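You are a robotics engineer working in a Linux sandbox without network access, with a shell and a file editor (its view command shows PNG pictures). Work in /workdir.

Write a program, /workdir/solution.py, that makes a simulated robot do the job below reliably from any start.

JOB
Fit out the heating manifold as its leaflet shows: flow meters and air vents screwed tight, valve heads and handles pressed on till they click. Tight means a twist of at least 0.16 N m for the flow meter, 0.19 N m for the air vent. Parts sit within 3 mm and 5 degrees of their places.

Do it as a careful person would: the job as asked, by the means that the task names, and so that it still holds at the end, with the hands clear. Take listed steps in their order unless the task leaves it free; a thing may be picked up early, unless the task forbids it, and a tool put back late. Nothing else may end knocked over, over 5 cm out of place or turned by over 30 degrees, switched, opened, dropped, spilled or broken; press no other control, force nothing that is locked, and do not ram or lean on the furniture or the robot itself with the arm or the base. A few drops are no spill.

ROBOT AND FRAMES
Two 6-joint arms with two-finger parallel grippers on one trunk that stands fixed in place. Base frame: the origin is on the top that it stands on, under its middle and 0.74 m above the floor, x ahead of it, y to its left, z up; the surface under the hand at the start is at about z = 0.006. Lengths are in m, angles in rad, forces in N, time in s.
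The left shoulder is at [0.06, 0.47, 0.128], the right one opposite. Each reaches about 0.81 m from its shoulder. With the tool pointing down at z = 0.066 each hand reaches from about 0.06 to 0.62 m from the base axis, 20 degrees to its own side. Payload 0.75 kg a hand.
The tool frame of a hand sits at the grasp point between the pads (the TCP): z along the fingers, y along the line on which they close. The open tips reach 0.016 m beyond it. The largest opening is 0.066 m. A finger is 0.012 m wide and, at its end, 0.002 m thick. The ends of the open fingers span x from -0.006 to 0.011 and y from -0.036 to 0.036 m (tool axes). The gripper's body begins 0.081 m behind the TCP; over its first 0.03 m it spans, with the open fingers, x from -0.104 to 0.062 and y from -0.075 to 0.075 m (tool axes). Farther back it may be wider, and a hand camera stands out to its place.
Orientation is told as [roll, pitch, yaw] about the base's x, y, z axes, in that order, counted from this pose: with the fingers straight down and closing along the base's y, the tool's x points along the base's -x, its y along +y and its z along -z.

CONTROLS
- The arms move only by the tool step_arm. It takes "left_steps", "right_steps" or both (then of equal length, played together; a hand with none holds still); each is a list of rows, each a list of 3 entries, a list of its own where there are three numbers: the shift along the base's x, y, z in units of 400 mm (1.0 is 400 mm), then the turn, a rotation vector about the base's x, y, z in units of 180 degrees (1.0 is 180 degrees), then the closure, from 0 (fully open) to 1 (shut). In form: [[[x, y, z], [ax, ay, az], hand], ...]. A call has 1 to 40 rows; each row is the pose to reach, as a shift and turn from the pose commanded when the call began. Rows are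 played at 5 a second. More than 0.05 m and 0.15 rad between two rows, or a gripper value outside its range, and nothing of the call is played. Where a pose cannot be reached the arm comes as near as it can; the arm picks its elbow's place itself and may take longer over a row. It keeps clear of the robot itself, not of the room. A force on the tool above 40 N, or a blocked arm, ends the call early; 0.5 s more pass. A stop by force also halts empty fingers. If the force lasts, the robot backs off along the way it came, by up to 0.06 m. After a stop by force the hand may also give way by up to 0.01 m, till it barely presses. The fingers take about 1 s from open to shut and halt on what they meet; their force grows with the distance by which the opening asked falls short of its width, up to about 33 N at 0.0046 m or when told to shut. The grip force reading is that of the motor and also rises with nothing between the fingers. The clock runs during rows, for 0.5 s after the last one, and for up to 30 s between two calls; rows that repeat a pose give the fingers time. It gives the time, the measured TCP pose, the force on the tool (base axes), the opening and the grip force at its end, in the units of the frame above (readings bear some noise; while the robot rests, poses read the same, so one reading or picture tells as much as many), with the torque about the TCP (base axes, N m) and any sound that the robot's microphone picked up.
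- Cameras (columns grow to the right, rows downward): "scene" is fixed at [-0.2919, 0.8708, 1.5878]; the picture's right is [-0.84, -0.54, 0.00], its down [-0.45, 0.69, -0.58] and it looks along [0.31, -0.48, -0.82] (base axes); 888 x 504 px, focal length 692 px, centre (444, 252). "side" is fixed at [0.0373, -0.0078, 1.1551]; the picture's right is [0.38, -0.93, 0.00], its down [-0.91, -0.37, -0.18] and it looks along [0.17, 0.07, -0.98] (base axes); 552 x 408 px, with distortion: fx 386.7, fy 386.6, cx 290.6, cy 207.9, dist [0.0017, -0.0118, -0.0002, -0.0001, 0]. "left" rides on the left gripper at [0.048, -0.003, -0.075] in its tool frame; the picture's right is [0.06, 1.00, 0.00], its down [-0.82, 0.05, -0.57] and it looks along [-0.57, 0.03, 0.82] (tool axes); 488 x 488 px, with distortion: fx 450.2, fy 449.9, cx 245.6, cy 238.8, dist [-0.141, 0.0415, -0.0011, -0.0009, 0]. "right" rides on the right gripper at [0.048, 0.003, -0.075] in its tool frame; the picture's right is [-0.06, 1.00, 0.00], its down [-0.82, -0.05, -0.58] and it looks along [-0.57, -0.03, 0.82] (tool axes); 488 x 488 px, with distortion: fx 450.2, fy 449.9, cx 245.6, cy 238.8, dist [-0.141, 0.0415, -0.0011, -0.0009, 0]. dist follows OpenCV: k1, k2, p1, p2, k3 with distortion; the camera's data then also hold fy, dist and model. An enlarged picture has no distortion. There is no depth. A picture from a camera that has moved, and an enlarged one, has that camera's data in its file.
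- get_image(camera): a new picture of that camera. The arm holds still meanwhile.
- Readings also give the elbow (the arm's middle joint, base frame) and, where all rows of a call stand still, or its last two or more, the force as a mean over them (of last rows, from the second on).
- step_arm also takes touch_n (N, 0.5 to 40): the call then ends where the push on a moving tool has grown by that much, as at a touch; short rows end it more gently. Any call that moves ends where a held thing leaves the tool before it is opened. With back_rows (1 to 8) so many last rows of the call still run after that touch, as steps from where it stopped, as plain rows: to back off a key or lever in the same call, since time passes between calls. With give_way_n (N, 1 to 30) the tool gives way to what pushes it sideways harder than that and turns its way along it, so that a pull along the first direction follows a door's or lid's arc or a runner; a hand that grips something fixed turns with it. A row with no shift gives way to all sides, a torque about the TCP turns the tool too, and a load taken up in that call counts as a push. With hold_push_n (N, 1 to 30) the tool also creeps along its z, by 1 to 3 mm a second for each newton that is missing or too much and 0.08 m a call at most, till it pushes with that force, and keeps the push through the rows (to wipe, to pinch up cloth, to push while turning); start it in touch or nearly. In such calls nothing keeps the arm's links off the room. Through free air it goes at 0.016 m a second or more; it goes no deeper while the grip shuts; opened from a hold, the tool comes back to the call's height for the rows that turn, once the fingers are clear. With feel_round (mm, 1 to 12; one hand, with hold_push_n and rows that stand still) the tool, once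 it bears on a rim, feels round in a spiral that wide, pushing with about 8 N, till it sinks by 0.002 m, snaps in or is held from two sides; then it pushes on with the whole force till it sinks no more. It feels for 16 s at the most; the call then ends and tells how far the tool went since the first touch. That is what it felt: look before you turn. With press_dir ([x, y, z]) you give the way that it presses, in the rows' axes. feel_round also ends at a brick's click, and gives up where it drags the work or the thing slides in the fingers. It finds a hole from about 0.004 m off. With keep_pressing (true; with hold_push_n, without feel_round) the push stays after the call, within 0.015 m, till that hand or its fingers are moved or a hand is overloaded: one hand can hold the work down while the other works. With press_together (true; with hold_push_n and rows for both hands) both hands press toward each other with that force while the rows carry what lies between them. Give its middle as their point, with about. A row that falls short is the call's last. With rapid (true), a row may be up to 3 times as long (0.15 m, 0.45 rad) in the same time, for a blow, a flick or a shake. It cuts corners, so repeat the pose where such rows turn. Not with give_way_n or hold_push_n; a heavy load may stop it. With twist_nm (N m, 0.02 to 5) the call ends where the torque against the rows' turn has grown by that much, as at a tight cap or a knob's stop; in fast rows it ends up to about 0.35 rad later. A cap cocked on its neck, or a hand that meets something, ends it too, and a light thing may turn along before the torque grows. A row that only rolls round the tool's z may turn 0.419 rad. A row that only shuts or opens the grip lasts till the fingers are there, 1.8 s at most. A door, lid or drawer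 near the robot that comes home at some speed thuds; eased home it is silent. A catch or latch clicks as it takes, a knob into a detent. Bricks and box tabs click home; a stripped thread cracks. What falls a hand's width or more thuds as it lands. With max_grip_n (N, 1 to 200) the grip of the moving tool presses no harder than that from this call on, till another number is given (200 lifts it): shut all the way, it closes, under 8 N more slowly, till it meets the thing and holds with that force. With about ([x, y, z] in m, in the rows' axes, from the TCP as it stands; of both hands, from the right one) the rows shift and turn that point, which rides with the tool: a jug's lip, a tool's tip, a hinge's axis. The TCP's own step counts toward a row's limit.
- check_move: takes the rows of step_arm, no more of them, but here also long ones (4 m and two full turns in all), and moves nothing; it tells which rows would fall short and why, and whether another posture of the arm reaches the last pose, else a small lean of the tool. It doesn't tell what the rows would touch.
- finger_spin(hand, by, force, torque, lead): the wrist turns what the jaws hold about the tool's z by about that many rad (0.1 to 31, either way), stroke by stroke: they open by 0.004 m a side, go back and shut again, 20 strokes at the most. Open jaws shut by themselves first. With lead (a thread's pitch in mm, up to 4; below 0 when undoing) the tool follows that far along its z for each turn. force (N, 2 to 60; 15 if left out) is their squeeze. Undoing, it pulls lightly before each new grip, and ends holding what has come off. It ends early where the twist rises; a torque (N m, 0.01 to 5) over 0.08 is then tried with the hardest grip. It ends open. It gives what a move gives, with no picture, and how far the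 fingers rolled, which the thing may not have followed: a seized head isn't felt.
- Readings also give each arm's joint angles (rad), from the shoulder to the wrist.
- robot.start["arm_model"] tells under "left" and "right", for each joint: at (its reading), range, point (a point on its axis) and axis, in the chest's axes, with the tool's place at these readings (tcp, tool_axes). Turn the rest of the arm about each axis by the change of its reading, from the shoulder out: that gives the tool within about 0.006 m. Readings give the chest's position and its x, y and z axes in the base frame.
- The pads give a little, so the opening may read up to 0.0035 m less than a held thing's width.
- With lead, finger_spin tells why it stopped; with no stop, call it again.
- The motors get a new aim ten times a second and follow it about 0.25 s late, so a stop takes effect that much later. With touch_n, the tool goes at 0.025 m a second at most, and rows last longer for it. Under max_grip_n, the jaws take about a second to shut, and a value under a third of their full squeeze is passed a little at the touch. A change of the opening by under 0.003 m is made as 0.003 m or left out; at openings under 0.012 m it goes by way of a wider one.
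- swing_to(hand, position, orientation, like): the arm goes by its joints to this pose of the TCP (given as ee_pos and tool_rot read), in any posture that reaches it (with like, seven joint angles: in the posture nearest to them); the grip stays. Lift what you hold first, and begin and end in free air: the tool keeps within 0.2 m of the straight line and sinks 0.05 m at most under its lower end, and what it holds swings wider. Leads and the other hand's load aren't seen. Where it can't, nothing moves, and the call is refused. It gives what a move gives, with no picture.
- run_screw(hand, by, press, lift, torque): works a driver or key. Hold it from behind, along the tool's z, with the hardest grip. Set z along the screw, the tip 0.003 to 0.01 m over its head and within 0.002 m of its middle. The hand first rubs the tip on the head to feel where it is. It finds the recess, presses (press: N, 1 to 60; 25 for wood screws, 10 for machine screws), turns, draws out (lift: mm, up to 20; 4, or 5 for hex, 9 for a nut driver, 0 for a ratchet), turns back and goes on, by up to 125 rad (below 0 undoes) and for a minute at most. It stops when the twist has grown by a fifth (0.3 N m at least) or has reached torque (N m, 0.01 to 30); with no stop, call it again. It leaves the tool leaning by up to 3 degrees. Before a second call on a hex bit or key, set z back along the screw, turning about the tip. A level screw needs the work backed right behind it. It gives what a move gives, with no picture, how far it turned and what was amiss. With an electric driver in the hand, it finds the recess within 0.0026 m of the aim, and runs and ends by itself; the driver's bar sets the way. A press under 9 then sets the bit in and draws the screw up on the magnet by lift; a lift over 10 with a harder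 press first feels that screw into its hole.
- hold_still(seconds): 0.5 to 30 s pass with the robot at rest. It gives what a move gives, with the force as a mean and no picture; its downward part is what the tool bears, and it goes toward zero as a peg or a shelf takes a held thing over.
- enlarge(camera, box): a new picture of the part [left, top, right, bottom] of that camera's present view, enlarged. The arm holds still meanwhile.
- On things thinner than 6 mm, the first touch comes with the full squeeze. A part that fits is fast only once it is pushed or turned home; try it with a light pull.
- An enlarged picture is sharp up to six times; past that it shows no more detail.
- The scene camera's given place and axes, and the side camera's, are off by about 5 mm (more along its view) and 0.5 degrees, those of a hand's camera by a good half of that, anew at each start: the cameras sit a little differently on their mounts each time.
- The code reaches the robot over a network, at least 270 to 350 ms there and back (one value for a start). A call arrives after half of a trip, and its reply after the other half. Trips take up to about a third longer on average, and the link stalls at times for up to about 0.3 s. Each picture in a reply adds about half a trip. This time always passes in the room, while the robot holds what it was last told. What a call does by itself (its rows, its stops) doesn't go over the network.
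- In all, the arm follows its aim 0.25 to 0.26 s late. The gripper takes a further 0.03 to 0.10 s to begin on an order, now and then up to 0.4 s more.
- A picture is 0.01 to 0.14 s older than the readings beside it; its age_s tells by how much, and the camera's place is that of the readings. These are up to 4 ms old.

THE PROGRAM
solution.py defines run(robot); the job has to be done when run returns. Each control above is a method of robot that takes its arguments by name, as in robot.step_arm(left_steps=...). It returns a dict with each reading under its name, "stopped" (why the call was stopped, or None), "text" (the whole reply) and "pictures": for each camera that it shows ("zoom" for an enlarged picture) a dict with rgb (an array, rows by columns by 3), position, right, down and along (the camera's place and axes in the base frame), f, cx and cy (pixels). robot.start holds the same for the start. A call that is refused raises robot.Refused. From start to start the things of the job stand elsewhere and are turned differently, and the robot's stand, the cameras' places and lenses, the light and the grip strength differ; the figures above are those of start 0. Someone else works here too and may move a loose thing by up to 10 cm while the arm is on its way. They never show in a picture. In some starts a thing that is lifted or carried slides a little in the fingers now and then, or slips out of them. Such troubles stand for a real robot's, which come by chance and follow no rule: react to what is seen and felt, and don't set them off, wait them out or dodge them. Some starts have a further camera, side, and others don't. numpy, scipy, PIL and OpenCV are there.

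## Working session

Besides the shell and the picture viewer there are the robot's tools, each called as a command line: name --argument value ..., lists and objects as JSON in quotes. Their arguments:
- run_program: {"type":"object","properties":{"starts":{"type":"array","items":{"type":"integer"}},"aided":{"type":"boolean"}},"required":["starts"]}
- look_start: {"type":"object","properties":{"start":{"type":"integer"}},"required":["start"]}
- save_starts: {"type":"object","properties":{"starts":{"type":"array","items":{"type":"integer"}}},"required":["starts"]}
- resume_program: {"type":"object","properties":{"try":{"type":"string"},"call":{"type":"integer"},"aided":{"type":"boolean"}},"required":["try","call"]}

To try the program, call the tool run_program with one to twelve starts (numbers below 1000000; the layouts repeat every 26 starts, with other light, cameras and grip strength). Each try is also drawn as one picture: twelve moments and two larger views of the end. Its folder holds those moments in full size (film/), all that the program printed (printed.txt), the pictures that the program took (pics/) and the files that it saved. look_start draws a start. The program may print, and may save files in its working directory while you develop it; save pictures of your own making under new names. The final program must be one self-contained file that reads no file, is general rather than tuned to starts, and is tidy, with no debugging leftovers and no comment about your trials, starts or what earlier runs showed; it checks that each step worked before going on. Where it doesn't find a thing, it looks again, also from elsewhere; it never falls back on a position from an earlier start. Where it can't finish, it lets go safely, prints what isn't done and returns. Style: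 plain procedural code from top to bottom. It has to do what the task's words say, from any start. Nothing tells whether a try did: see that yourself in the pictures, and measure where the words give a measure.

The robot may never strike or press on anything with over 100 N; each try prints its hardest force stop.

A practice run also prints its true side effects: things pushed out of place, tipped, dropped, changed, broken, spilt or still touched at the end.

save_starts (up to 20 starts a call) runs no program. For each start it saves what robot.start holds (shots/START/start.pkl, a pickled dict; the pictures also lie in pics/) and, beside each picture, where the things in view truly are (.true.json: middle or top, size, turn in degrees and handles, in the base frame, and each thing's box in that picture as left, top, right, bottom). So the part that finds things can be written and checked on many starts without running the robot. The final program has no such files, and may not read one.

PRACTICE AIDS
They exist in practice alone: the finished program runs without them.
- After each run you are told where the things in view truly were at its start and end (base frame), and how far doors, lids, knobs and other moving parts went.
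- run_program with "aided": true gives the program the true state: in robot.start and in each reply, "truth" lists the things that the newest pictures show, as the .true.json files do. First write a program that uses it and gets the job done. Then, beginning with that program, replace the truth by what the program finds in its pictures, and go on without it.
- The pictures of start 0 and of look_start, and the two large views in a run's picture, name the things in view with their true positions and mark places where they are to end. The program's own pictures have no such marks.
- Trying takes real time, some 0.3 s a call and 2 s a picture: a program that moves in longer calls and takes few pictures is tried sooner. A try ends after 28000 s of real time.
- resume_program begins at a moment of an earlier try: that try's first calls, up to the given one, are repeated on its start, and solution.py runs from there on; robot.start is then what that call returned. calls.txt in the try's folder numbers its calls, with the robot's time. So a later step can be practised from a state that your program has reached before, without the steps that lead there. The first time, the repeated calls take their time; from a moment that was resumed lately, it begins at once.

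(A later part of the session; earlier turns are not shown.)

run_program --starts '[28,30,34,42]'

```text
start 28: the program ran to its end; ended at 322 s after 177 calls; force stops 0; side effects: none; picture: runs/019_start28/film.png
truly, at the start (base frame, m): flow meter middle [0.275, -0.261, 0.013], turned -49.0 degrees; flow meter middle [0.237, -0.022, 0.013], turned -60.0 degrees; flow meter middle [0.203, 0.129, 0.013], turned 5.0 degrees; flow meter middle [0.464, -0.047, 0.013], turned 62.0 degrees; air vent middle [0.174, -0.066, 0.017], turned 139.0 degrees; air vent middle [0.349, 0.067, 0.029], turned -143.0 degrees; valve head middle [0.357, 0.374, 0.02], turned 12.0 degrees; valve head middle [0.19, 0.275, 0.02], turned 77.0 degrees; valve head middle [0.58, 0.467, 0.02], turned 124.0 degrees; valve head middle [0.259, 0.484, 0.02], turned 47.0 degrees; valve handle middle [0.11, 0.161, 0.008], turned 34.0 degrees; valve handle middle [0.223, 0.38, 0.008], turned 163.0 degrees; cable grommet middle [0.21, -0.48, 0.023], turned -90.0 degrees; consumer unit cover middle [0.355, -0.43, 0.013], turned -90.0 degrees; cable grommet middle [0.21, -0.54, 0.023], turned -90.0 degrees; cable grommet middle [0.21, -0.6, 0.023], turned -90.0 degrees
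truly, at the end (base frame, m): flow meter middle [0.275, -0.261, 0.013], turned -49.0 degrees; flow meter middle [0.237, -0.022, 0.013], turned -60.0 degrees; flow meter middle [0.203, 0.129, 0.013], turned 5.0 degrees; flow meter middle [0.464, -0.047, 0.013], turned 62.0 degrees; air vent middle [0.174, -0.066, 0.017], turned 139.0 degrees; air vent middle [0.349, 0.067, 0.029], turned -143.0 degrees; valve head middle [0.357, 0.374, 0.02], turned 12.0 degrees; valve head middle [0.19, 0.275, 0.02], turned 77.0 degrees; valve head middle [0.58, 0.467, 0.02], turned 124.0 degrees; valve head middle [0.259, 0.484, 0.02], turned 47.0 degrees; valve handle middle [0.11, 0.161, 0.008], turned 34.0 degrees; valve handle middle [0.223, 0.38, 0.008], turned 163.0 degrees; cable grommet middle [0.21, -0.54, 0.023], turned -90.0 degrees; cable grommet middle [0.21, -0.6, 0.023], turned -90.0 degrees; cable grommet middle [0.21, -0.48, 0.023], turned -90.0 degrees; consumer unit cover middle [0.355, -0.43, 0.013], turned -90.0 degrees
[177] 20 40 1213

start 30: the program ran to its end; ended at 244 s after 131 calls; force stops 0; side effects: none; picture: runs/019_start30/film.png
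truly, at the start (base frame, m): flow meter middle [0.096, -0.085, 0.013], turned -8.0 degrees; flow meter middle [0.297, -0.367, 0.013], turned -92.0 degrees; flow meter middle [0.522, -0.31, 0.013], turned -163.0 degrees; flow meter middle [0.172, -0.161, 0.013], turned 130.0 degrees; air vent middle [0.204, -0.375, 0.016], turned 176.0 degrees; air vent middle [0.445, -0.056, 0.02], turned 36.0 degrees; valve head middle [0.397, 0.272, 0.02], turned 116.0 degrees; valve head middle [0.39, 0.376, 0.02], turned 177.0 degrees; valve head middle [0.191, 0.27, 0.02], turned 45.0 degrees; valve head middle [0.176, 0.134, 0.02], turned 134.0 degrees; valve handle middle [0.062, 0.305, 0.008], turned 66.0 degrees; valve handle middle [0.204, 0.025, 0.008], turned -112.0 degrees; manifold leaflet middle [0.614, 0.011, 0.133], turned -88.0 degrees
truly, at the end (base frame, m): flow meter middle [0.096, -0.085, 0.013], turned -8.0 degrees; flow meter middle [0.297, -0.367, 0.013], turned -92.0 degrees; flow meter middle [0.522, -0.31, 0.013], turned -163.0 degrees; flow meter middle [0.172, -0.161, 0.013], turned 130.0 degrees; air vent middle [0.204, -0.375, 0.016], turned 176.0 degrees; air vent middle [0.445, -0.056, 0.02], turned 36.0 degrees; valve head middle [0.397, 0.272, 0.02], turned 116.0 degrees; valve head middle [0.39, 0.376, 0.02], turned 177.0 degrees; valve head middle [0.191, 0.27, 0.02], turned 45.0 degrees; valve head middle [0.176, 0.134, 0.02], turned 134.0 degrees; valve handle middle [0.062, 0.305, 0.008], turned 66.0 degrees; valve handle middle [0.204, 0.025, 0.008], turned -112.0 degrees; cable grommet middle [0.21, -0.58, 0.023], turned -90.0 degrees; consumer unit cover middle [0.355, -0.53, 0.013], turned -90.0 degrees; cable grommet middle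 [0.21, -0.64, 0.023], turned -90.0 degrees; cable grommet middle [0.21, -0.7, 0.023], turned -90.0 degrees
[131] 20 29 1206

start 34: the program ran to its end; ended at 308 s after 166 calls; force stops 0; side effects: none; picture: runs/019_start34/film.png
truly, at the start (base frame, m): flow meter middle [0.143, -0.004, 0.013], turned 133.0 degrees; flow meter middle [0.182, -0.135, 0.013], turned 127.0 degrees; flow meter middle [0.461, -0.022, 0.013], turned 29.0 degrees; flow meter middle [0.568, -0.262, 0.013], turned -177.0 degrees; air vent middle [0.238, -0.019, 0.016], turned 160.0 degrees; air vent middle [0.209, -0.197, 0.024], turned 179.0 degrees; valve head middle [0.473, 0.265, 0.02], turned 27.0 degrees; valve head middle [0.219, 0.1, 0.02], turned -8.0 degrees; valve head middle [0.036, 0.316, 0.02], turned 158.0 degrees; valve head middle [0.113, 0.153, 0.02], turned -180.0 degrees; valve handle middle [0.161, 0.249, 0.008], turned 12.0 degrees; valve handle middle [0.34, 0.466, 0.008], turned -126.0 degrees; manifold leaflet middle [0.614, 0.105, 0.133], turned -90.0 degrees; cover screw middle [0.215, -0.355, 0.016], turned -90.0 degrees; cover screw middle [0.215, -0.395, 0.016], turned -90.0 degrees
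truly, at the end (base frame, m): flow meter middle [0.143, -0.004, 0.013], turned 133.0 degrees; flow meter middle [0.182, -0.135, 0.013], turned 127.0 degrees; flow meter middle [0.461, -0.022, 0.013], turned 29.0 degrees; flow meter middle [0.568, -0.262, 0.013], turned -177.0 degrees; air vent middle [0.238, -0.019, 0.016], turned 160.0 degrees; air vent middle [0.209, -0.197, 0.024], turned 179.0 degrees; valve head middle [0.473, 0.265, 0.02], turned 27.0 degrees; valve head middle [0.219, 0.1, 0.02], turned -8.0 degrees; valve head middle [0.036, 0.316, 0.02], turned 158.0 degrees; valve head middle [0.113, 0.153, 0.02], turned -180.0 degrees; valve handle middle [0.161, 0.249, 0.008], turned 12.0 degrees; valve handle middle [0.34, 0.466, 0.008], turned -126.0 degrees; cable grommet middle [0.21, -0.6, 0.023], turned -90.0 degrees; consumer unit cover middle [0.355, -0.43, 0.013], turned -90.0 degrees; comb busbar middle [0.21, -0.721, 0.021], turned -90.0 degrees; consumer unit leaflet middle [0.614, -0.685, 0.133], turned -90.0 degrees
[166] 20 37 1228

start 42: the program ran to its end; ended at 302 s after 168 calls; force stops 0; side effects: none; picture: runs/019_start42/film.png
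truly, at the start (base frame, m): flow meter middle [0.193, -0.136, 0.013], turned 168.0 degrees; flow meter middle [0.435, -0.043, 0.016], turned 31.0 degrees; flow meter middle [0.476, 0.03, 0.013], turned 25.0 degrees; flow meter middle [0.31, -0.36, 0.013], turned 141.0 degrees; air vent middle [0.352, 0.027, 0.029], turned -42.0 degrees; air vent middle [0.346, -0.129, 0.029], turned 59.0 degrees; valve head middle [0.393, 0.242, 0.02], turned -42.0 degrees; valve head middle [0.25, 0.402, 0.02], turned -157.0 degrees; valve head middle [0.086, 0.206, 0.02], turned 20.0 degrees; valve head middle [0.539, 0.293, 0.02], turned 169.0 degrees; valve handle middle [0.164, 0.05, 0.008], turned -65.0 degrees; valve handle middle [0.192, 0.172, 0.008], turned -121.0 degrees; manifold leaflet middle [0.614, 0.005, 0.133], turned -90.0 degrees
truly, at the end (base frame, m): flow meter middle [0.193, -0.136, 0.013], turned 168.0 degrees; flow meter middle [0.435, -0.043, 0.016], turned 31.0 degrees; flow meter middle [0.476, 0.03, 0.013], turned 25.0 degrees; flow meter middle [0.31, -0.36, 0.013], turned 141.0 degrees; air vent middle [0.352, 0.027, 0.029], turned -42.0 degrees; air vent middle [0.346, -0.129, 0.029], turned 59.0 degrees; valve head middle [0.393, 0.242, 0.02], turned -42.0 degrees; valve head middle [0.25, 0.402, 0.02], turned -157.0 degrees; valve head middle [0.086, 0.206, 0.02], turned 20.0 degrees; valve head middle [0.539, 0.293, 0.02], turned 169.0 degrees; valve handle middle [0.164, 0.05, 0.008], turned -65.0 degrees; valve handle middle [0.192, 0.172, 0.008], turned -121.0 degrees; cable grommet middle [0.21, -0.58, 0.023], turned -90.0 degrees; consumer unit cover middle [0.355, -0.53, 0.013], turned -90.0 degrees; cable grommet middle [0.21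, -0.64, 0.023], turned -90.0 degrees; cable grommet middle [0.21, -0.7, 0.023], turned -90.0 degrees
[168] 20 31 1201
```

```bash
cd /workdir; ls; wc -l src/*.py exp/*.py dev/*.py; cat src/a_geometry.py src/b_models.py
```

```text
build.py
dev
exp
pics
runs
shots
solution.py
src
start0
tmp
  172 src/a_geometry.py
   54 src/b_models.py
  103 src/c_arms.py
  163 src/d_vision.py
  102 src/e_motion.py
  108 src/f_plan.py
  116 src/g_calib.py
   36 src/h_survey.py
   35 src/x_dev.py
   26 exp/body.py
    2 exp/cal.py
   56 exp/common.py
   20 exp/e1.py
   19 exp/e2.py
   13 exp/survey.py
   38 dev/ba.py
   20 dev/col.py
   29 dev/fitarm.py
   20 dev/fitcam.py
   33 dev/io_.py
   48 dev/kin.py
   28 dev/lib.py
   57 dev/mot.py
   11 dev/sheet.py
    5 dev/spy.py
  155 dev/vis.py
 1469 total
"""Fit out the heating manifold: flow meters, air vents, valve heads, handles.

All places are reckoned in the manifold's frame (origin under the middle of its
ports, x away from the robot, y along the pipes toward the ball valves, z up).
"""
from itertools import product
from types import SimpleNamespace as Record

import cv2
import numpy as np
from scipy.optimize import least_squares
from scipy.spatial.transform import Rotation

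HANDS = ("left", "right")
X, Y, Z = np.eye(3)
S = Record()  # what is known of the robot and the bench; filled in by run()


# ---------------------------------------------------------------- frames

def turn(vector):
    return Rotation.from_rotvec(vector).as_matrix()


def turn_of(matrix):
    return Rotation.from_matrix(matrix[..., :3, :3]).as_rotvec()


def frame(rot=np.eye(3), pos=(0, 0, 0)):
    pose = np.zeros(np.shape(rot)[:-2] + (4, 4))
    pose[..., :3, :3], pose[..., :3, 3], pose[..., 3, 3] = rot, pos, 1
    return pose


def shift(vector):
    return frame(pos=vector)


def spin(vector, about=np.zeros(3)):
    rot = turn(vector)
    return frame(rot, about - rot @ about)


def carry(pose, points):
    return points @ pose[:3, :3].T + pose[:3, 3]


def length(vectors):
    return np.linalg.norm(vectors, axis=-1)


def unit(vectors):
    return vectors / (length(vectors)[..., None] + 1e-12)


def angle_between(a, b):
    return np.arctan2(length(np.cross(a, b)), np.dot(a, b))


def axis_frame(axis, pos):
    """A frame with its z along axis and its x level."""
    z = unit(np.asarray(axis, float))
    x = unit(np.cross(Z, z)) if abs(z[2]) < 0.999 else unit(np.cross(Y, z))
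    return frame(np.column_stack([x, np.cross(z, x), z]), pos)


invert = np.linalg.inv


# ---------------------------------------------------------------- solids

def prism(corners, half, pose, colour=None, sharp=True):
    """A convex polygon (counter-clockwise) drawn out along z. Sharp: its edges show."""
    corners = np.array(corners, float)
    normals = unit(np.roll(corners, -1, 0) - corners)[:, ::-1] * [1, -1]
    return Record(pose=pose, half=half, radius=length(corners).max(), corners=corners, normals=normals,
                  offsets=(normals * corners).sum(1), colour=colour, sharp=sharp)


def box(x, y, z, colour=None, sharp=True):
    a, b = (x[1] - x[0]) / 2, (y[1] - y[0]) / 2
    return prism([(a, b), (-a, b), (-a, -b), (a, -b)], (z[1] - z[0]) / 2,
                 shift(np.mean([x, y, z], 1)), colour, sharp)


def rod(a, b, radius, colour=None, sharp=True):
    """A cylinder from a to b; with a equal to b, the rim of an upright hole."""
    a, b = np.array(a, float), np.array(b, float)
    return Record(pose=axis_frame(b - a if length(b - a) else Z, (a + b) / 2), half=length(b - a) / 2,
                  radius=radius, corners=None, colour=colour, sharp=sharp)


def lathe(*sections):
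    return [rod(low * Z, high * Z, *rest) for low, high, *rest in sections]


def placed(solids, pose):
    return [Record(**{**vars(s), "pose": pose @ s.pose}) for s in solids]


def corners_of(solid):
    around = np.arange(16) * np.pi / 8
    flat = solid.radius * np.column_stack([np.cos(around), np.sin(around)]) if solid.corners is None else solid.corners
    return carry(solid.pose, np.array([(*p, z) for p in flat for z in (-solid.half, solid.half)]))


def distance_to(solid, points):
    local = (points - solid.pose[:3, 3]) @ solid.pose[:3, :3]
    if solid.corners is None:
        side = np.hypot(local[..., 0], local[..., 1]) - solid.radius
    else:
        side = (local[..., :2] @ solid.normals.T - solid.offsets).max(-1)
    end = np.abs(local[..., 2]) - solid.half
    return np.hypot(np.maximum(side, 0), np.maximum(end, 0)) + np.minimum(np.maximum(side, end), 0)


def ray_entry(solid, eye, rays, shrink=0.0):
    """How far along each ray (in units of its length) the solid is entered; inf if it is missed."""
    o, d = (eye - solid.pose[:3, 3]) @ solid.pose[:3, :3], rays @ solid.pose[:3, :3] + 1e-12
    ends = (np.array([[-1], [1]]) * (solid.half - shrink) - o[2]) / d[:, 2]
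    near, far = ends.min(0), ends.max(0)
    if solid.corners is None:
        a, b = d[:, 0] ** 2 + d[:, 1] ** 2, d[:, :2] @ o[:2]
        root = np.sqrt(np.maximum(b * b - a * (o[:2] @ o[:2] - (solid.radius - shrink) ** 2), 0))
        near, far = np.maximum(near, (-b - root) / a), np.minimum(far, (-b + root) / a)
    else:
        rate = solid.normals @ d[:, :2].T
        cut = (solid.offsets - shrink - solid.normals @ o[:2])[:, None] / rate
        near = np.maximum(near, np.where(rate < 0, cut, -np.inf).max(0))
        far = np.minimum(far, np.where(rate > 0, cut, np.inf).min(0))
    return np.where((near < far) & (far > 0), near, np.inf)


def hidden(solids, eye, points):
    """Which of the points the solids cover, seen from eye."""
    covered, rays = np.zeros(len(points), bool), points - eye
    solids = [s for s in solids if s.half > 0.0006]
    if not solids or not len(points):
        return covered
    centres = np.array([s.pose[:3, 3] for s in solids]) - eye
    aside = (centres ** 2).sum(1) - ((unit(rays) @ centres.T) ** 2).max(0)
    for solid, squared in zip(solids, aside):
        if squared < solid.radius ** 2 + solid.half ** 2:
            covered |= ray_entry(solid, eye, rays, 0.0005) < 1
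    return covered


def outline(solids, eye, step):
    """Points along the edges and contours of solids as seen from eye, with their tangents."""
    points, tangents = [], []
    for solid in (s for s in solids if s.sharp):
        ends = (-solid.half, solid.half) if solid.half else (0,)
        flat, runs, lines = solid.corners, [], []
        if flat is None:
            count = max(int(9 * solid.radius / step), 10)
            around = np.arange(count) * 2 * np.pi / count
            ring = np.column_stack([np.cos(around), np.sin(around), 0 * around])
            runs = [(ring * solid.radius + z * Z, ring[:, [1, 0, 2]] * [-1, 1, 0]) for z in ends]
            e = (eye - solid.pose[:3, 3]) @ solid.pose[:3, :3]
            graze = np.arctan2(e[1], e[0]) + np.array([-1, 1]) * np.arccos(solid.radius / max(length(e[:2]), solid.radius))
            flat = solid.radius * np.column_stack([np.cos(graze), np.sin(graze)])
        else:
            lines = [((*a, z), (*b, z)) for a, b in zip(flat, np.roll(flat, -1, 0)) for z in ends]
        for a, b in np.array(lines + [((*p, -solid.half), (*p, solid.half)) for p in flat]):
            count = round(length(b - a) / step)
            along = (np.arange(count)[:, None] + 0.5) / max(count, 1)
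            runs.append((a + along * (b - a), np.tile(unit(b - a), (count, 1))))
        points.append(carry(solid.pose, np.vstack([p for p, _ in runs])))
        tangents.append(np.vstack([t for _, t in runs]) @ solid.pose[:3, :3].T)
    return np.vstack(points), np.vstack(tangents)


# ---------------------------------------------------------------- the manifold and its parts

FLOW, RETURN = np.array([0.045, 0, 0.108]), np.array([-0.045, 0, 0.074])  # middle of each bar's top
PORTS_Y, VENT_Y, STEM_Y = (-0.075, -0.025, 0.025, 0.075), -0.135, 0.136
BOARD_TOP, RACK_TOP = 0.012, 0.028
METER_HOLES = [np.array([x, y, RACK_TOP]) for x in (-0.08, -0.02) for y in (-0.235, -0.295)]
VENT_HOLES = [np.array([0.042, y, RACK_TOP]) for y in (-0.235, -0.295)]


def manifold_solids():
    solids = [box((-0.075, 0.075), (-0.165, 0.175), (0, BOARD_TOP), "wood"),
              box((-0.108, 0.07), (-0.323, -0.207), (0, RACK_TOP), "wood")]
    solids += [rod(p, p, 0.0097) for p in METER_HOLES] + [rod(p, p, 0.0067) for p in VENT_HOLES]
    for top, colour in ((FLOW, "red"), (RETURN, "blue")):
        across = (-0.0169, 0.0169)
        bar = [box(across, (-0.155, 0.1075), (-0.033, 0), "brass"),
               box((-0.0170, -0.0169), (0.044, 0.0985), (-0.025, -0.0087), colour),
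               box(across, (0.094, 0.106), (BOARD_TOP - top[2], -0.033)),
               box(across, (-0.111, -0.099), (BOARD_TOP - top[2], -0.033)),
               rod(VENT_Y * Y, VENT_Y * Y, 0.008),
               box((-0.0035, 0.0035), (STEM_Y - 0.006, STEM_Y + 0.006), (0.004, 0.0153)),
               rod((0, STEM_Y, 0.001), (0, STEM_Y, 0.004), 0.0097),
               rod((0, 0.1075, -0.0165), (0, 0.165, -0.0165), 0.0175, None, False),
               rod((0, 0.165, -0.0165), (0, 0.181, -0.0165), 0.011, None, False),
               rod((0, 0.181, -0.0165), (0, 0.188, -0.0165), 0.0124, colour)]
        bar += [rod((0, y, -0.051), (0, y, -0.033), 0.01, colour, False) for y in PORTS_Y]
        solids += placed(bar, shift(top))
    spigot = lathe((0, 0.0055, 0.016, None, False), (0.0055, 0.0163, 0.014), (0.0163, 0.0205, 0.0018))
    for y in PORTS_Y:
        solids += [rod(FLOW + y * Y, FLOW + y * Y, 0.0095)] + placed(spigot, shift(RETURN + y * Y))
    return solids


def handle_solids(colour):
    wing = [(0.0095, -0.008), (0.024, -0.005), (0.028, -0.0015), (0.028, 0.011), (0.022, 0.013), (0.0095, 0.004)]
    wings = [prism(wing, 0.004, spin(a * Z) @ spin(np.pi / 2 * X), colour) for a in (0, np.pi)]
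    return [box((-0.0095, 0.0095), (-0.008, 0.008), (-0.013, 0.004), colour)] + wings


MANIFOLD = manifold_solids()
SHAPES = {
    "flow meter": lathe((-0.039, -0.0235, 0.004, "dark"), (-0.0235, -0.015, 0.0088, "brass"),
                        (-0.015, -0.0115, 0.0128, "brass"), (-0.0115, 0.0055, 0.0133, "red"),
                        (0.0055, 0.039, 0.007, "clear")),
    "air vent": lathe((-0.033, -0.024, 0.007, "brass"), (-0.024, -0.018, 0.0105, "brass", False),
                      (-0.018, 0.018, 0.016, "brass"), (0.018, 0.0245, 0.017, "brass"),
                      (0.0245, 0.033, 0.0043, "dark")),
    "valve head": lathe((-0.0275, -0.0115, 0.0195, "grey"), (-0.0115, 0.0255, 0.020, "white"),
                        (0.0255, 0.0275, 0.008, "blue")),
    "red handle": handle_solids("red"),
    "blue handle": handle_solids("blue"),
}
```

```bash
cd /workdir; cat src/c_arms.py src/d_vision.py
```

```text
# ---------------------------------------------------------------- the arms

SIDE = {"left": -1.0, "right": 1.0}
UPPER_ARM, UPPER_BEND, FOREARM, HAND = np.hypot(0.3, 0.05955), np.arctan2(0.05955, 0.3), 0.3, 0.1997
JOINT_LOW = np.array([-1.0, -1.3, 0.34, -2.95, -1.75, -2.95])
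JOINT_HIGH = np.array([1.31, 1.17, 2.65, 2.95, 2.12, 2.95])
FRICTION = np.array([4.7, 11.7, 7.5, 1.5, 1.5, 6.0]) * 1e-3  # by how much each joint trails its aim
DOWN = np.diag([-1.0, 1, -1])
OPEN = 0.066
# A finger's cross-sections in the tool frame: z, x from, x to, inner face, outer face (from its pad).
FINGER = np.array([(0.016, -0.005, 0.010, 0, 0.002), (0.0, -0.011, 0.015, 0.0, 0.009),
                   (-0.02, -0.019, 0.022, 0.002, 0.018), (-0.047, -0.030, 0.035, 0.005, 0.026),
                   (-0.075, -0.030, 0.030, 0.006, 0.027)])
# Balls (x, y, z, radius) that cover the gripper's body, cameras and wrist.
PALM = np.array([(x, y, -0.09, 0.015) for x in (-0.008, 0.019) for y in np.linspace(-0.063, 0.063, 7)]
                + [(x, y, z, 0.018) for x, z in ((-0.065, -0.128), (-0.098, -0.113)) for y in (-0.012, 0.012)]
                + [(0.052, 0, -0.083, 0.016), (-0.008, 0, -0.118, 0.036), (-0.003, 0, -0.16, 0.033), (0, 0, -0.2, 0.04)])


def about(axis, angles):
    """Rotation matrices about one coordinate axis."""
    i, j = (axis + 1) % 3, (axis + 2) % 3
    rot = np.zeros(np.shape(angles) + (3, 3))
    rot[..., axis, axis], rot[..., i, i], rot[..., j, j] = 1, np.cos(angles), np.cos(angles)
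    rot[..., j, i], rot[..., i, j] = np.sin(angles), -np.sin(angles)
    return rot


def shoulder(hand):
    return np.array([0.06, -0.47 * SIDE[hand], 0.128])


def linkage(hand, joints):
    """Tool pose and elbow in the robot's own frame, for one or many sets of joint angles."""
    q, side = np.moveaxis(joints, -1, 0), SIDE[hand]
    heading = about(2, side * q[0])
    elbow = shoulder(hand) + (heading @ about(1, q[1] + UPPER_BEND))[..., 2] * UPPER_ARM
    forearm = heading @ about(1, q[1] + q[2])
    rot = forearm @ about(2, side * q[3]) @ about(1, q[4]) @ about(2, side * q[5])
    return frame(rot, elbow + forearm[..., 2] * FOREARM + rot[..., 2] * HAND), elbow


def solve_linkage(hand, poses, bend):
    """Joint angles for poses in the robot's own frame, the wrist bent down (+1) or up (-1)."""
    rot, side = poses[..., :3, :3], SIDE[hand]
    wrist = poses[..., :3, 3] - rot[..., 2] * HAND - shoulder(hand)
    heading = np.arctan2(wrist[..., 1], wrist[..., 0])
    fold = np.arccos(np.clip((length(wrist) ** 2 - UPPER_ARM ** 2 - FOREARM ** 2) / (2 * UPPER_ARM * FOREARM), -1, 1))
    lean = (np.arctan2(length(wrist[..., :2]), wrist[..., 2])
            - np.arctan2(FOREARM * np.sin(fold), UPPER_ARM + FOREARM * np.cos(fold)))
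    n = np.swapaxes(about(2, heading) @ about(1, lean + fold), -1, -2) @ rot
    return np.stack([side * heading, lean - UPPER_BEND, fold + UPPER_BEND,
                     side * np.arctan2(bend * n[..., 1, 2], bend * n[..., 0, 2]),
                     bend * np.arccos(np.clip(n[..., 2, 2], -1, 1)),
                     side * np.arctan2(bend * n[..., 2, 1], -bend * n[..., 2, 0])], -1)


def tool_at(hand, joints):
    """Where the tool truly is when the joints read like this."""
    arm = S.arms[hand]
    return arm.base @ linkage(hand, joints + arm.offsets)[0]


def joints_for(hand, poses, bend=1):
    arm = S.arms[hand]
    return solve_linkage(hand, invert(arm.base) @ poses, bend) - arm.offsets


def reachable(joints):
    """Within the joints' ranges, and neither elbow nor wrist straight."""
    return ((joints > JOINT_LOW) & (joints < JOINT_HIGH)).all(-1) & (np.abs(joints[..., 4]) > 0.28)


def read_pose(hand, reply):
    return frame(Rotation.from_euler("xyz", reply[hand + "_tool_rot"]).as_matrix() @ DOWN, reply[hand + "_ee_pos"])


def bend_now(hand):
    return 1 if S.last[hand + "_joint angles"][5] > 0 else -1


def joints_now(hand):
    return solve_linkage(hand, read_pose(hand, S.last), bend_now(hand))


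def tool_now(hand):
    return tool_at(hand, joints_now(hand))


def sag(hand, joints):
    """By how much gravity leaves the joints past their aim."""
    pose = linkage(hand, joints)[0]
    reach = length((pose[..., :3, 3] - 0.11 * pose[..., :3, 2] - shoulder(hand))[..., :2])
    return 0.04 * reach[..., None] * np.eye(6)[1] + 0.010 * np.eye(6)[2]


def finger_points(opening, count=11):
    z = np.linspace(FINGER[0, 0], FINGER[-1, 0], count)
    x0, x1, inner, outer = (np.interp(-z, -FINGER[:, 0], FINGER[:, k]) for k in range(1, 5))
    return np.array([np.column_stack([x0 + t * (x1 - x0), side * (opening / 2 + face), z])
                     for side in (-1, 1) for t in (0, 0.5, 1) for face in (inner, outer)]).reshape(2, -1, 3)


# ---------------------------------------------------------------- pictures

def camera_pose(picture):
    return frame(np.column_stack([picture["right"], picture["down"], picture["along"]]), picture["position"])


def project(view, points):
    local = (points - view.pose[:3, 3]) @ view.pose[:3, :3]
    return local[..., :2] / np.maximum(local[..., 2:], 1e-3) * view.f + view.centre


def rays_through(view, pixels):
    return np.insert((pixels - view.centre) / view.f, 2, 1, -1) @ view.pose[:3, :3].T


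def drop_onto(view, pixels, height):
    """The points at this height that the pixels show."""
    rays, eye = rays_through(view, pixels), view.pose[:3, 3]
    return eye + rays * (height - eye[2]) / np.minimum(rays[..., 2:], -1e-3)


def paint(view, clouds, grow=0):
    """A mask of the picture that the convex hulls of these point clouds cover."""
    mask = np.zeros(view.free.shape, np.uint8)
    for cloud in clouds:
        depth = (cloud - view.pose[:3, 3]) @ view.pose[:3, 2] - 0.012
        front, back = cloud[depth > 0], cloud[depth <= 0]
        part = (depth[depth > 0, None] / (depth[depth > 0, None] - depth[depth <= 0]))[..., None]
        cloud = np.vstack([front, (front[:, None] + part * (back - front[:, None])).reshape(-1, 3)])
        if len(cloud):
            cv2.fillConvexPoly(mask, cv2.convexHull(project(view, cloud).round().astype(np.int32)), 1)
    return cv2.dilate(mask, cv2.getStructuringElement(cv2.MORPH_ELLIPSE, (2 * grow + 1,) * 2)) > 0


def make_view(picture, pose):
    """A picture freed of its distortion, with the place of its camera."""
    rgb, f, margin = picture["rgb"], picture["f"], 20 * ("dist" in picture)
    centre = np.array([picture["cx"], picture["cy"]]) - 0.5
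    lens = np.array([[f, 0, centre[0]], [0, picture.get("fy", f), centre[1]], [0, 0, 1]])
    centre = centre + margin
    size = np.array(rgb.shape[1::-1])
    u, v = cv2.initUndistortRectifyMap(lens, np.array(picture.get("dist", np.zeros(5))), None,
                                       np.array([[f, 0, centre[0]], [0, f, centre[1]], [0, 0, 1]]),
                                       tuple(size + 2 * margin), cv2.CV_32FC1)
    rgb = cv2.remap(rgb, u, v, cv2.INTER_CUBIC, borderMode=cv2.BORDER_REPLICATE)
    return Record(rgb=rgb, tone=cv2.GaussianBlur(np.sqrt(rgb.astype(np.float32) / 255 + 0.02), (0, 0), 0.8),
                  f=f, centre=centre, pose=pose, free=(u > 2) & (v > 2) & (u < size[0] - 3) & (v < size[1] - 3))


def hand_view(hand, picture, opening):
    arm = S.arms[hand]
    joints = solve_linkage(hand, camera_pose(picture) @ invert(arm.told_mount), bend_now(hand))
    tool = tool_at(hand, joints)
    view = make_view(picture, tool @ arm.mount)
    view.hand, view.joints, view.tool = hand, joints, tool
    fingers = [carry(tool, finger) for finger in finger_points(opening)]
    view.free &= ~paint(view, fingers, int(arm.doubt * view.f / 0.1))
    return view


def is_free(view, pixels):
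    size = np.array(view.free.shape[::-1])
    u, v = np.moveaxis(np.clip(pixels.round(), 0, size - 1).astype(int), -1, 0)
    return view.free[v, u]


def seen_outline(view, solids, blockers, step):
    """The visible points of the solids' outline, their pixels and their normals in the picture."""
    eye = view.pose[:3, 3]
    points, tangents = outline(solids, eye, step)
    pixels = project(view, points)
    keep = is_free(view, pixels) & (points[:, 2] > 0.0005)
    keep[keep] = ~hidden(solids + blockers, eye, points[keep])
    along = unit(project(view, points + 1e-4 * tangents) - pixels)
    return points[keep], pixels[keep], along[keep, ::-1] * [-1, 1]


def sample(image, pixels):
    return cv2.remap(image, pixels.astype(np.float32), None, cv2.INTER_LINEAR, borderMode=cv2.BORDER_REPLICATE)


def nearest_edges(view, pixels, normals, reach):
    """For each pixel, how far along its normal the likeliest edge lies, and whether there is one."""
    t = np.arange(-reach - 1, reach + 1.01, 0.5)
    across = pixels[:, None] + t[:, None] * normals[:, None]
    tone = sum(sample(view.tone, across + a * normals[:, None, ::-1] * [1, -1]) for a in (-1.5, 0, 1.5)) / 3
    slope = length(tone[:, 2:] - tone[:, :-2])
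    before, here, after = slope[:, :-2], slope[:, 1:-1], slope[:, 2:]
    merit = ((here >= after) & (here > before)) * np.sqrt(here) * np.exp(-0.85 * (t[2:-2] / reach) ** 2)
    best = (np.arange(len(pixels)), merit.argmax(1))
    before, here, after = before[best], here[best], after[best]
    offset = t[2:-2][best[1]] + 0.25 * (before - after) / np.minimum(before - 2 * here + after, -1e-6)
    return offset, (here > 0.02) & (merit[best] > 0)


def nudged(pose, change, axes):
    return frame(turn(axes @ change[3:]) @ pose[:3, :3], pose[:3, 3] + axes @ change[:3])


def fit_outline(views, solids, start, doubt, reaches, step, blockers=(), axes=np.eye(3)):
    """Pull the solids' pose onto the edges in the views.

    doubt: by how much start may be off, in shifts along and turns about the axes.
    Gives the pose, the share of the outline that lies on edges, its length, and how sure the fit is.
    """
    change, prior = np.zeros(6), np.diag(np.array(doubt, float) ** -2)
    fit = Record(pose=start, share=0.0, count=0, sureness=prior)
    for reach in reaches:
        rows, offsets, found = [], [], []
        for view in views:
            points, pixels, normals = seen_outline(view, placed(solids, fit.pose), list(blockers), step)
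            if len(points):
                depth = (points - view.pose[:3, 3]) @ view.pose[:3, 2]
                pull = np.column_stack([normals * view.f, -(normals * (pixels - view.centre)).sum(1)])
                pull = pull @ view.pose[:3, :3].T / depth[:, None]
                rows.append(np.hstack([pull @ axes, np.cross(points - fit.pose[:3, 3], pull) @ axes]))
                offset, good = nearest_edges(view, pixels, normals, reach)
                offsets.append(offset)
                found.append(good)
        if sum(map(len, rows)) < 10:
            return Record(pose=start, share=0.0, count=0, sureness=prior)
        rows, offsets, found = np.vstack(rows), np.hstack(offsets), np.hstack(found)
        scale, move = max(reach / 4, 0.5), np.zeros(6)
        for _ in range(8):
            weight = found / (1 + ((rows @ move - offsets) / scale) ** 2) ** 2 / (3 * scale) ** 2
            sureness = rows.T @ (rows * weight[:, None]) + prior
            move = np.linalg.solve(sureness, rows.T @ (weight * offsets) - prior @ change)
        change += move
        fit = Record(pose=nudged(start, change, axes), count=len(rows), sureness=sureness,
                     share=np.mean(found & (np.abs(rows @ move - offsets) < 2 * scale)))
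    return fit


def edge_maps(view, shrink):
    """How much each pixel of the shrunk picture looks like an edge, for eight directions."""
    tone = cv2.resize(view.tone, None, fx=1 / shrink, fy=1 / shrink, interpolation=cv2.INTER_AREA)
    gx, gy = cv2.Sobel(tone, cv2.CV_32F, 1, 0) / 8, cv2.Sobel(tone, cv2.CV_32F, 0, 1) / 8
    xx, xy, yy = (gx * gx).sum(2), (gx * gy).sum(2), (gy * gy).sum(2)
    strength, direction = 1 - 0.02 / (np.sqrt(xx + yy) + 0.02), np.arctan2(2 * xy, xx - yy) / 2
    free = cv2.resize(view.free.astype(np.float32), tone.shape[1::-1], interpolation=cv2.INTER_AREA) > 0.99
    maps = [cv2.dilate(strength * np.cos(direction - i * np.pi / 8) ** 16, np.ones((3, 3))) for i in range(8)]
    return np.array([(cv2.GaussianBlur(m, (0, 0), 0.8) - cv2.blur(m, (15, 15))) * free for m in maps])


def slide_outline(view, solids, poses, span, step, blockers=(), shrink=2):
    """Slide the outline for each pose over the picture by up to span (rad); gives scores and the best poses."""
    n = int(span * view.f / shrink)
    maps, results = np.pad(edge_maps(view, shrink), ((0, 0), (n + 1, n + 1), (n + 1, n + 1))), []
    for pose in poses:
        _, pixels, normals = seen_outline(view, placed(solids, pose), list(blockers), step)
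        if len(pixels) < 10:
            continue
        bins = np.round(np.arctan2(normals[:, 1], normals[:, 0]) / np.pi * 8).astype(int) % 8
        weights = (np.bincount(bins, minlength=8) + 10.0) ** -0.5
        score = np.zeros((2 * n + 1, 2 * n + 1), np.float32)
        for (u, v), i in zip(np.round((pixels + 0.5) / shrink + 0.5).astype(int), bins):
            score += weights[i] * maps[i, v:v + 2 * n + 1, u:u + 2 * n + 1]
        v, u = np.unravel_index(score.argmax(), score.shape)
        old, new = unit(rays_through(view, pixels.mean(0) + np.array([[0, 0], [u - n, v - n]]) * shrink))
        results.append((score.max(), spin(np.cross(old, new), view.pose[:3, 3]) @ pose))
    return sorted(results, key=lambda r: -r[0])
```

```bash
cd /workdir; cat src/e_motion.py src/f_plan.py
```

```text
# ---------------------------------------------------------------- moving

def call(name, **arguments):
    reply = getattr(S.robot, name)(**arguments)
    if "left_ee_pos" in reply:
        S.last = reply
    return reply


def look(hand):
    """A view from the hand's camera, taken once the arm has come to rest."""
    for _ in range(4):
        picture = call("get_image", camera=hand)["pictures"][hand]
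        drift = invert(read_pose(hand, S.last) @ S.arms[hand].told_mount) @ camera_pose(picture)
        if length(drift[:3, 3]) < 0.0012 and length(turn_of(drift)) < 0.006:
            break
        call("hold_still", seconds=1.0)
    return hand_view(hand, picture, S.last[hand + "_grip_width"])


def guess_aim(hand):
    """After a stop the aim is not told: take it to be where the arm rests."""
    arm, joints = S.arms[hand], joints_now(hand)
    arm.aim, arm.trim, arm.aim_known = linkage(hand, joints - sag(hand, joints))[0], np.zeros(6), False


def play(hand, aims, **options):
    """Send poses in the robot's own frame as rows; gives the reply."""
    arm = S.arms[hand]
    for first in range(0, len(aims), 40):
        batch = aims[first:first + 40]
        rows = [[((aim[:3, 3] - arm.aim[:3, 3]) / 0.4).tolist(),
                 (turn_of(aim[:3, :3] @ arm.aim[:3, :3].T) / np.pi).tolist(), arm.closure] for aim in batch]
        reply = call("step_arm", **{hand + "_steps": rows}, **options)
        arm.aim = batch[-1]
        if reply["stopped"] or "hold_push_n" in options or "out of reach" in reply["text"]:
            guess_aim(hand)
            break
    return reply


def follow(hand, path, stride=0.04, **options):
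    """Move along a path of joint readings, allowing for sag and friction."""
    arm, path = S.arms[hand], np.array(path)
    travel = path[-1] - path[max(len(path) - 2, 0)]
    arm.way = np.where(np.abs(travel) > 0.002, np.sign(travel), arm.way)
    aims = np.vstack([solve_linkage(hand, arm.aim, bend_now(hand)),
                      path[1:] - sag(hand, path[1:]) + arm.trim + 0.6 * FRICTION * arm.way])
    fine = linkage(hand, np.vstack([np.linspace(a, b, 2 + int(np.abs(b - a).max() / 0.004))[1:]
                                    for a, b in zip(aims, aims[1:])]))[0]
    fine = np.concatenate([arm.aim[None], fine])
    cost = np.cumsum(np.maximum(length(np.diff(fine[:, :3, 3], axis=0)) / stride,
                                length(turn_of(fine[1:] @ invert(fine[:-1]))) / 0.135))
    count = int(cost[-1] + 1 + min(cost[-1], 3))
    pace = np.minimum(np.arange(count, 0, -1) / 4, 1) ** 1.5
    rows = np.append(np.searchsorted(cost, cost[-1] * np.cumsum(pace)[:-1] / pace.sum()), len(cost) - 1)
    return play(hand, list(fine[1:][rows]), **options)


def straight(start, end, step=0.008):
    """Poses along a straight line, both ends included."""
    rotation = turn_of(end[:3, :3] @ start[:3, :3].T)
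    t = np.linspace(0, 1, 2 + int(max(length(end[:3, 3] - start[:3, 3]), 0.15 * length(rotation)) / step))[:, None]
    return frame(turn(t * rotation) @ start[:3, :3], start[:3, 3] + t * (end[:3, 3] - start[:3, 3]))


def glide(hand, goal, stride=0.02, **options):
    return follow(hand, joints_for(hand, straight(tool_now(hand), goal), bend_now(hand)), stride, **options)


def settle(hand, goal, within=0.0012, tries=6, tip=np.zeros(3)):
    """Correct the aim till the tool's point tip is where goal puts it; gives the miss that is left."""
    arm, wanted = S.arms[hand], joints_for(hand, goal, bend_now(hand))
    for left in range(tries, -1, -1):
        pose = tool_now(hand)
        miss = max(length((carry(pose, tip) - carry(goal, tip)) * [1, 1, 0.5]), 0.06 * length(turn_of(invert(goal) @ pose)))
        if miss < within or not left:
            return miss
        error = np.clip(wanted - joints_now(hand), -0.03, 0.03)
        arm.trim = np.clip(arm.trim + 0.8 * error, -0.04, 0.04)
        follow(hand, [wanted - error, wanted])


def set_opening(hand, opening, **options):
    arm = S.arms[hand]
    arm.closure = float(np.clip(1 - opening / OPEN, 0, 1))
    return play(hand, [arm.aim], **options)


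def swing(hand, joints):
    arm = S.arms[hand]
    aim = linkage(hand, joints - sag(hand, joints))[0]
    call("swing_to", hand=hand, position=aim[:3, 3].tolist(), like=np.insert(joints, 2, 0).tolist(),
         orientation=Rotation.from_matrix(aim[:3, :3] @ DOWN).as_euler("xyz").tolist())
    arm.aim, arm.trim, arm.aim_known = aim, np.zeros(6), True


def pointing(pos, heading=0.0, tilt=0.0):
    """The tool at pos, its fingers tilted from straight down toward heading, its camera behind them."""
    return frame(turn(heading * Z) @ turn(-tilt * Y) @ DOWN, pos)


# ---------------------------------------------------------------- keeping clear

# The neighbouring job's things and the next bench, which are not to be touched.
NEIGHBOURS = [box((-0.067, 0.087), (-0.645, -0.407), (0, 0.027)), box((-0.15, -0.11), (-0.51, -0.425), (0, 0.027)),
              box((-0.16, 0.4), (-1.2, -0.55), (0, 0.06)), box((0.16, 0.4), (-1.0, -0.56), (0, 0.27)),
              box((-0.5, 0.6), (0.53, 1.2), (0, 0.17))]
LEAFLET_SLOPE = np.array([0.134, 0, 0.265])


def leaflet_solids():
    """The leaflet, from the middle of its lower front edge."""
    side = [(0, 0), (0.193, 0), LEAFLET_SLOPE[[0, 2]]]
    return [prism(side, 0.21, spin(np.pi / 2 * X), "white")]


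def part_solids(but=None):
    return [s for part in S.parts if part is not but and part.state != "held" for s in placed(SHAPES[part.kind], part.pose)]


def robot_solids():
    solids = [rod((0, 0, 0), (0, 0, 0.16), 0.06), rod((0, 0, 0.1), (0, 0, 0.8), 0.04)]
    for hand in HANDS:
        foot = shoulder(hand) * [1, 1, 0]
        solids += [rod(foot, foot + 0.02 * Z, 0.112), rod(foot, foot + 0.16 * Z, 0.07)]
    return placed(solids, invert(S.manifold))


def obstacles(but=None):
    return MANIFOLD + NEIGHBOURS + placed(leaflet_solids(), S.leaflet) + robot_solids() + part_solids(but)


def arm_balls(hand, joints, opening, load=np.zeros((0, 4))):
    """Centres (for each set of joints) and radii of balls that cover fingers, load, gripper and forearm."""
    arm = S.arms[hand]
    tool, elbow = linkage(hand, joints + arm.offsets)
    tool, elbow = arm.base @ tool, carry(arm.base, elbow)
    local = np.vstack([np.insert(finger_points(opening).reshape(-1, 3), 3, 0, 1), load, PALM])
    centres = local[:, :3] @ np.swapaxes(tool[:, :3, :3], 1, 2) + tool[:, None, :3, 3]
    wrist, along = centres[:, -1:], np.linspace(0.14, 1, 7)[:, None]
    return np.concatenate([centres, wrist + along * (elbow[:, None] - wrist)], 1), np.append(local[:, 3], [0.042] * 7)


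def clearance(hand, joints, opening, solids, load=np.zeros((0, 4)), table=0.0, far=0.05):
    """For each set of joints, the least distance to the solids and the table (plus table), up to far."""
    centres, radii = arm_balls(hand, joints, opening, load)
    gaps = np.minimum(centres[..., 2] - radii + table, far)
    for solid in solids:
        corners = corners_of(solid)
        low, high = corners.min(0) - far - radii[:, None], corners.max(0) + far + radii[:, None]
        near = np.nonzero(((centres > low) & (centres < high)).all(-1))
        gaps[near] = np.minimum(gaps[near], distance_to(solid, centres[near]) - radii[near[1]])
    return gaps.min(1)


def load_balls(hand):
    part = S.arms[hand].held
    return np.zeros((0, 4)) if part is None else part_balls(part.kind, part.grip)


def part_balls(kind, pose):
    points = carry(pose, np.vstack([corners_of(s)[::1 + 2 * (s.corners is None)] for s in SHAPES[kind]]))
    return np.insert(points, 3, 0, 1)


def between(a, b, step=0.05):
    return np.linspace(a, b, 2 + int(np.abs(b - a).max() / step))


def raised(hand, joints, height, inward=0.0):
    """The same wrist angles, with the wrist higher and nearer to its shoulder."""
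    pose = linkage(hand, joints)[0]
    wrist = pose[:3, 3] - HAND * pose[:3, 2] - shoulder(hand)
    reach = min(length(wrist[:2]) - inward, np.sqrt(max(0.585 ** 2 - (wrist[2] + height) ** 2, 0.01)))
    pose[:3, 3] += height * Z + unit(wrist * [1, 1, 0]) * (max(reach, 0.15) - length(wrist[:2]))
    return np.append(solve_linkage(hand, pose, 1)[:3], joints[3:])


def route(hand, start, goal, margin=0.03):
    """Joint waypoints from start to goal that keep clear of everything, or None."""
    solids, load, opening = obstacles(), load_balls(hand), S.last[hand + "_grip_width"]
    ends = clearance(hand, np.array([start, goal]), opening, solids, load)
    for height, inward in product((0, 0.05, 0.1, 0.16, 0.24), (0, 0.1, 0.2)):
        stops = [start, raised(hand, start, height, inward), raised(hand, goal, height, inward), goal]
        path = np.vstack([between(a, b) for a, b in zip(stops, stops[1:])])
        tips = linkage(hand, path)[0][:, :3, 3]
        needed = np.minimum(margin, (ends[:, None] - 0.003 + 0.2 * length(tips - tips[[0, -1], None])).min(0))
        if (clearance(hand, path, opening, solids, load) > needed).all():
            return path
    return None


def travel(hand, goal):
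    """Take the arm through free air to these joint readings; gives whether it got there."""
    start = joints_now(hand)
    if not S.arms[hand].aim_known:
        swing(hand, start)
    path = route(hand, start, goal)
    if path is None:
        note('no route', hand, start, goal)
        return False
    S.arms[hand].trim = np.zeros(6)
    return not follow(hand, path)["stopped"] and np.abs(joints_now(hand) - goal).max() < 0.15


def park(hand):
    return np.abs(joints_now(hand) - PARK).max() < 0.1 or travel(hand, PARK)
```

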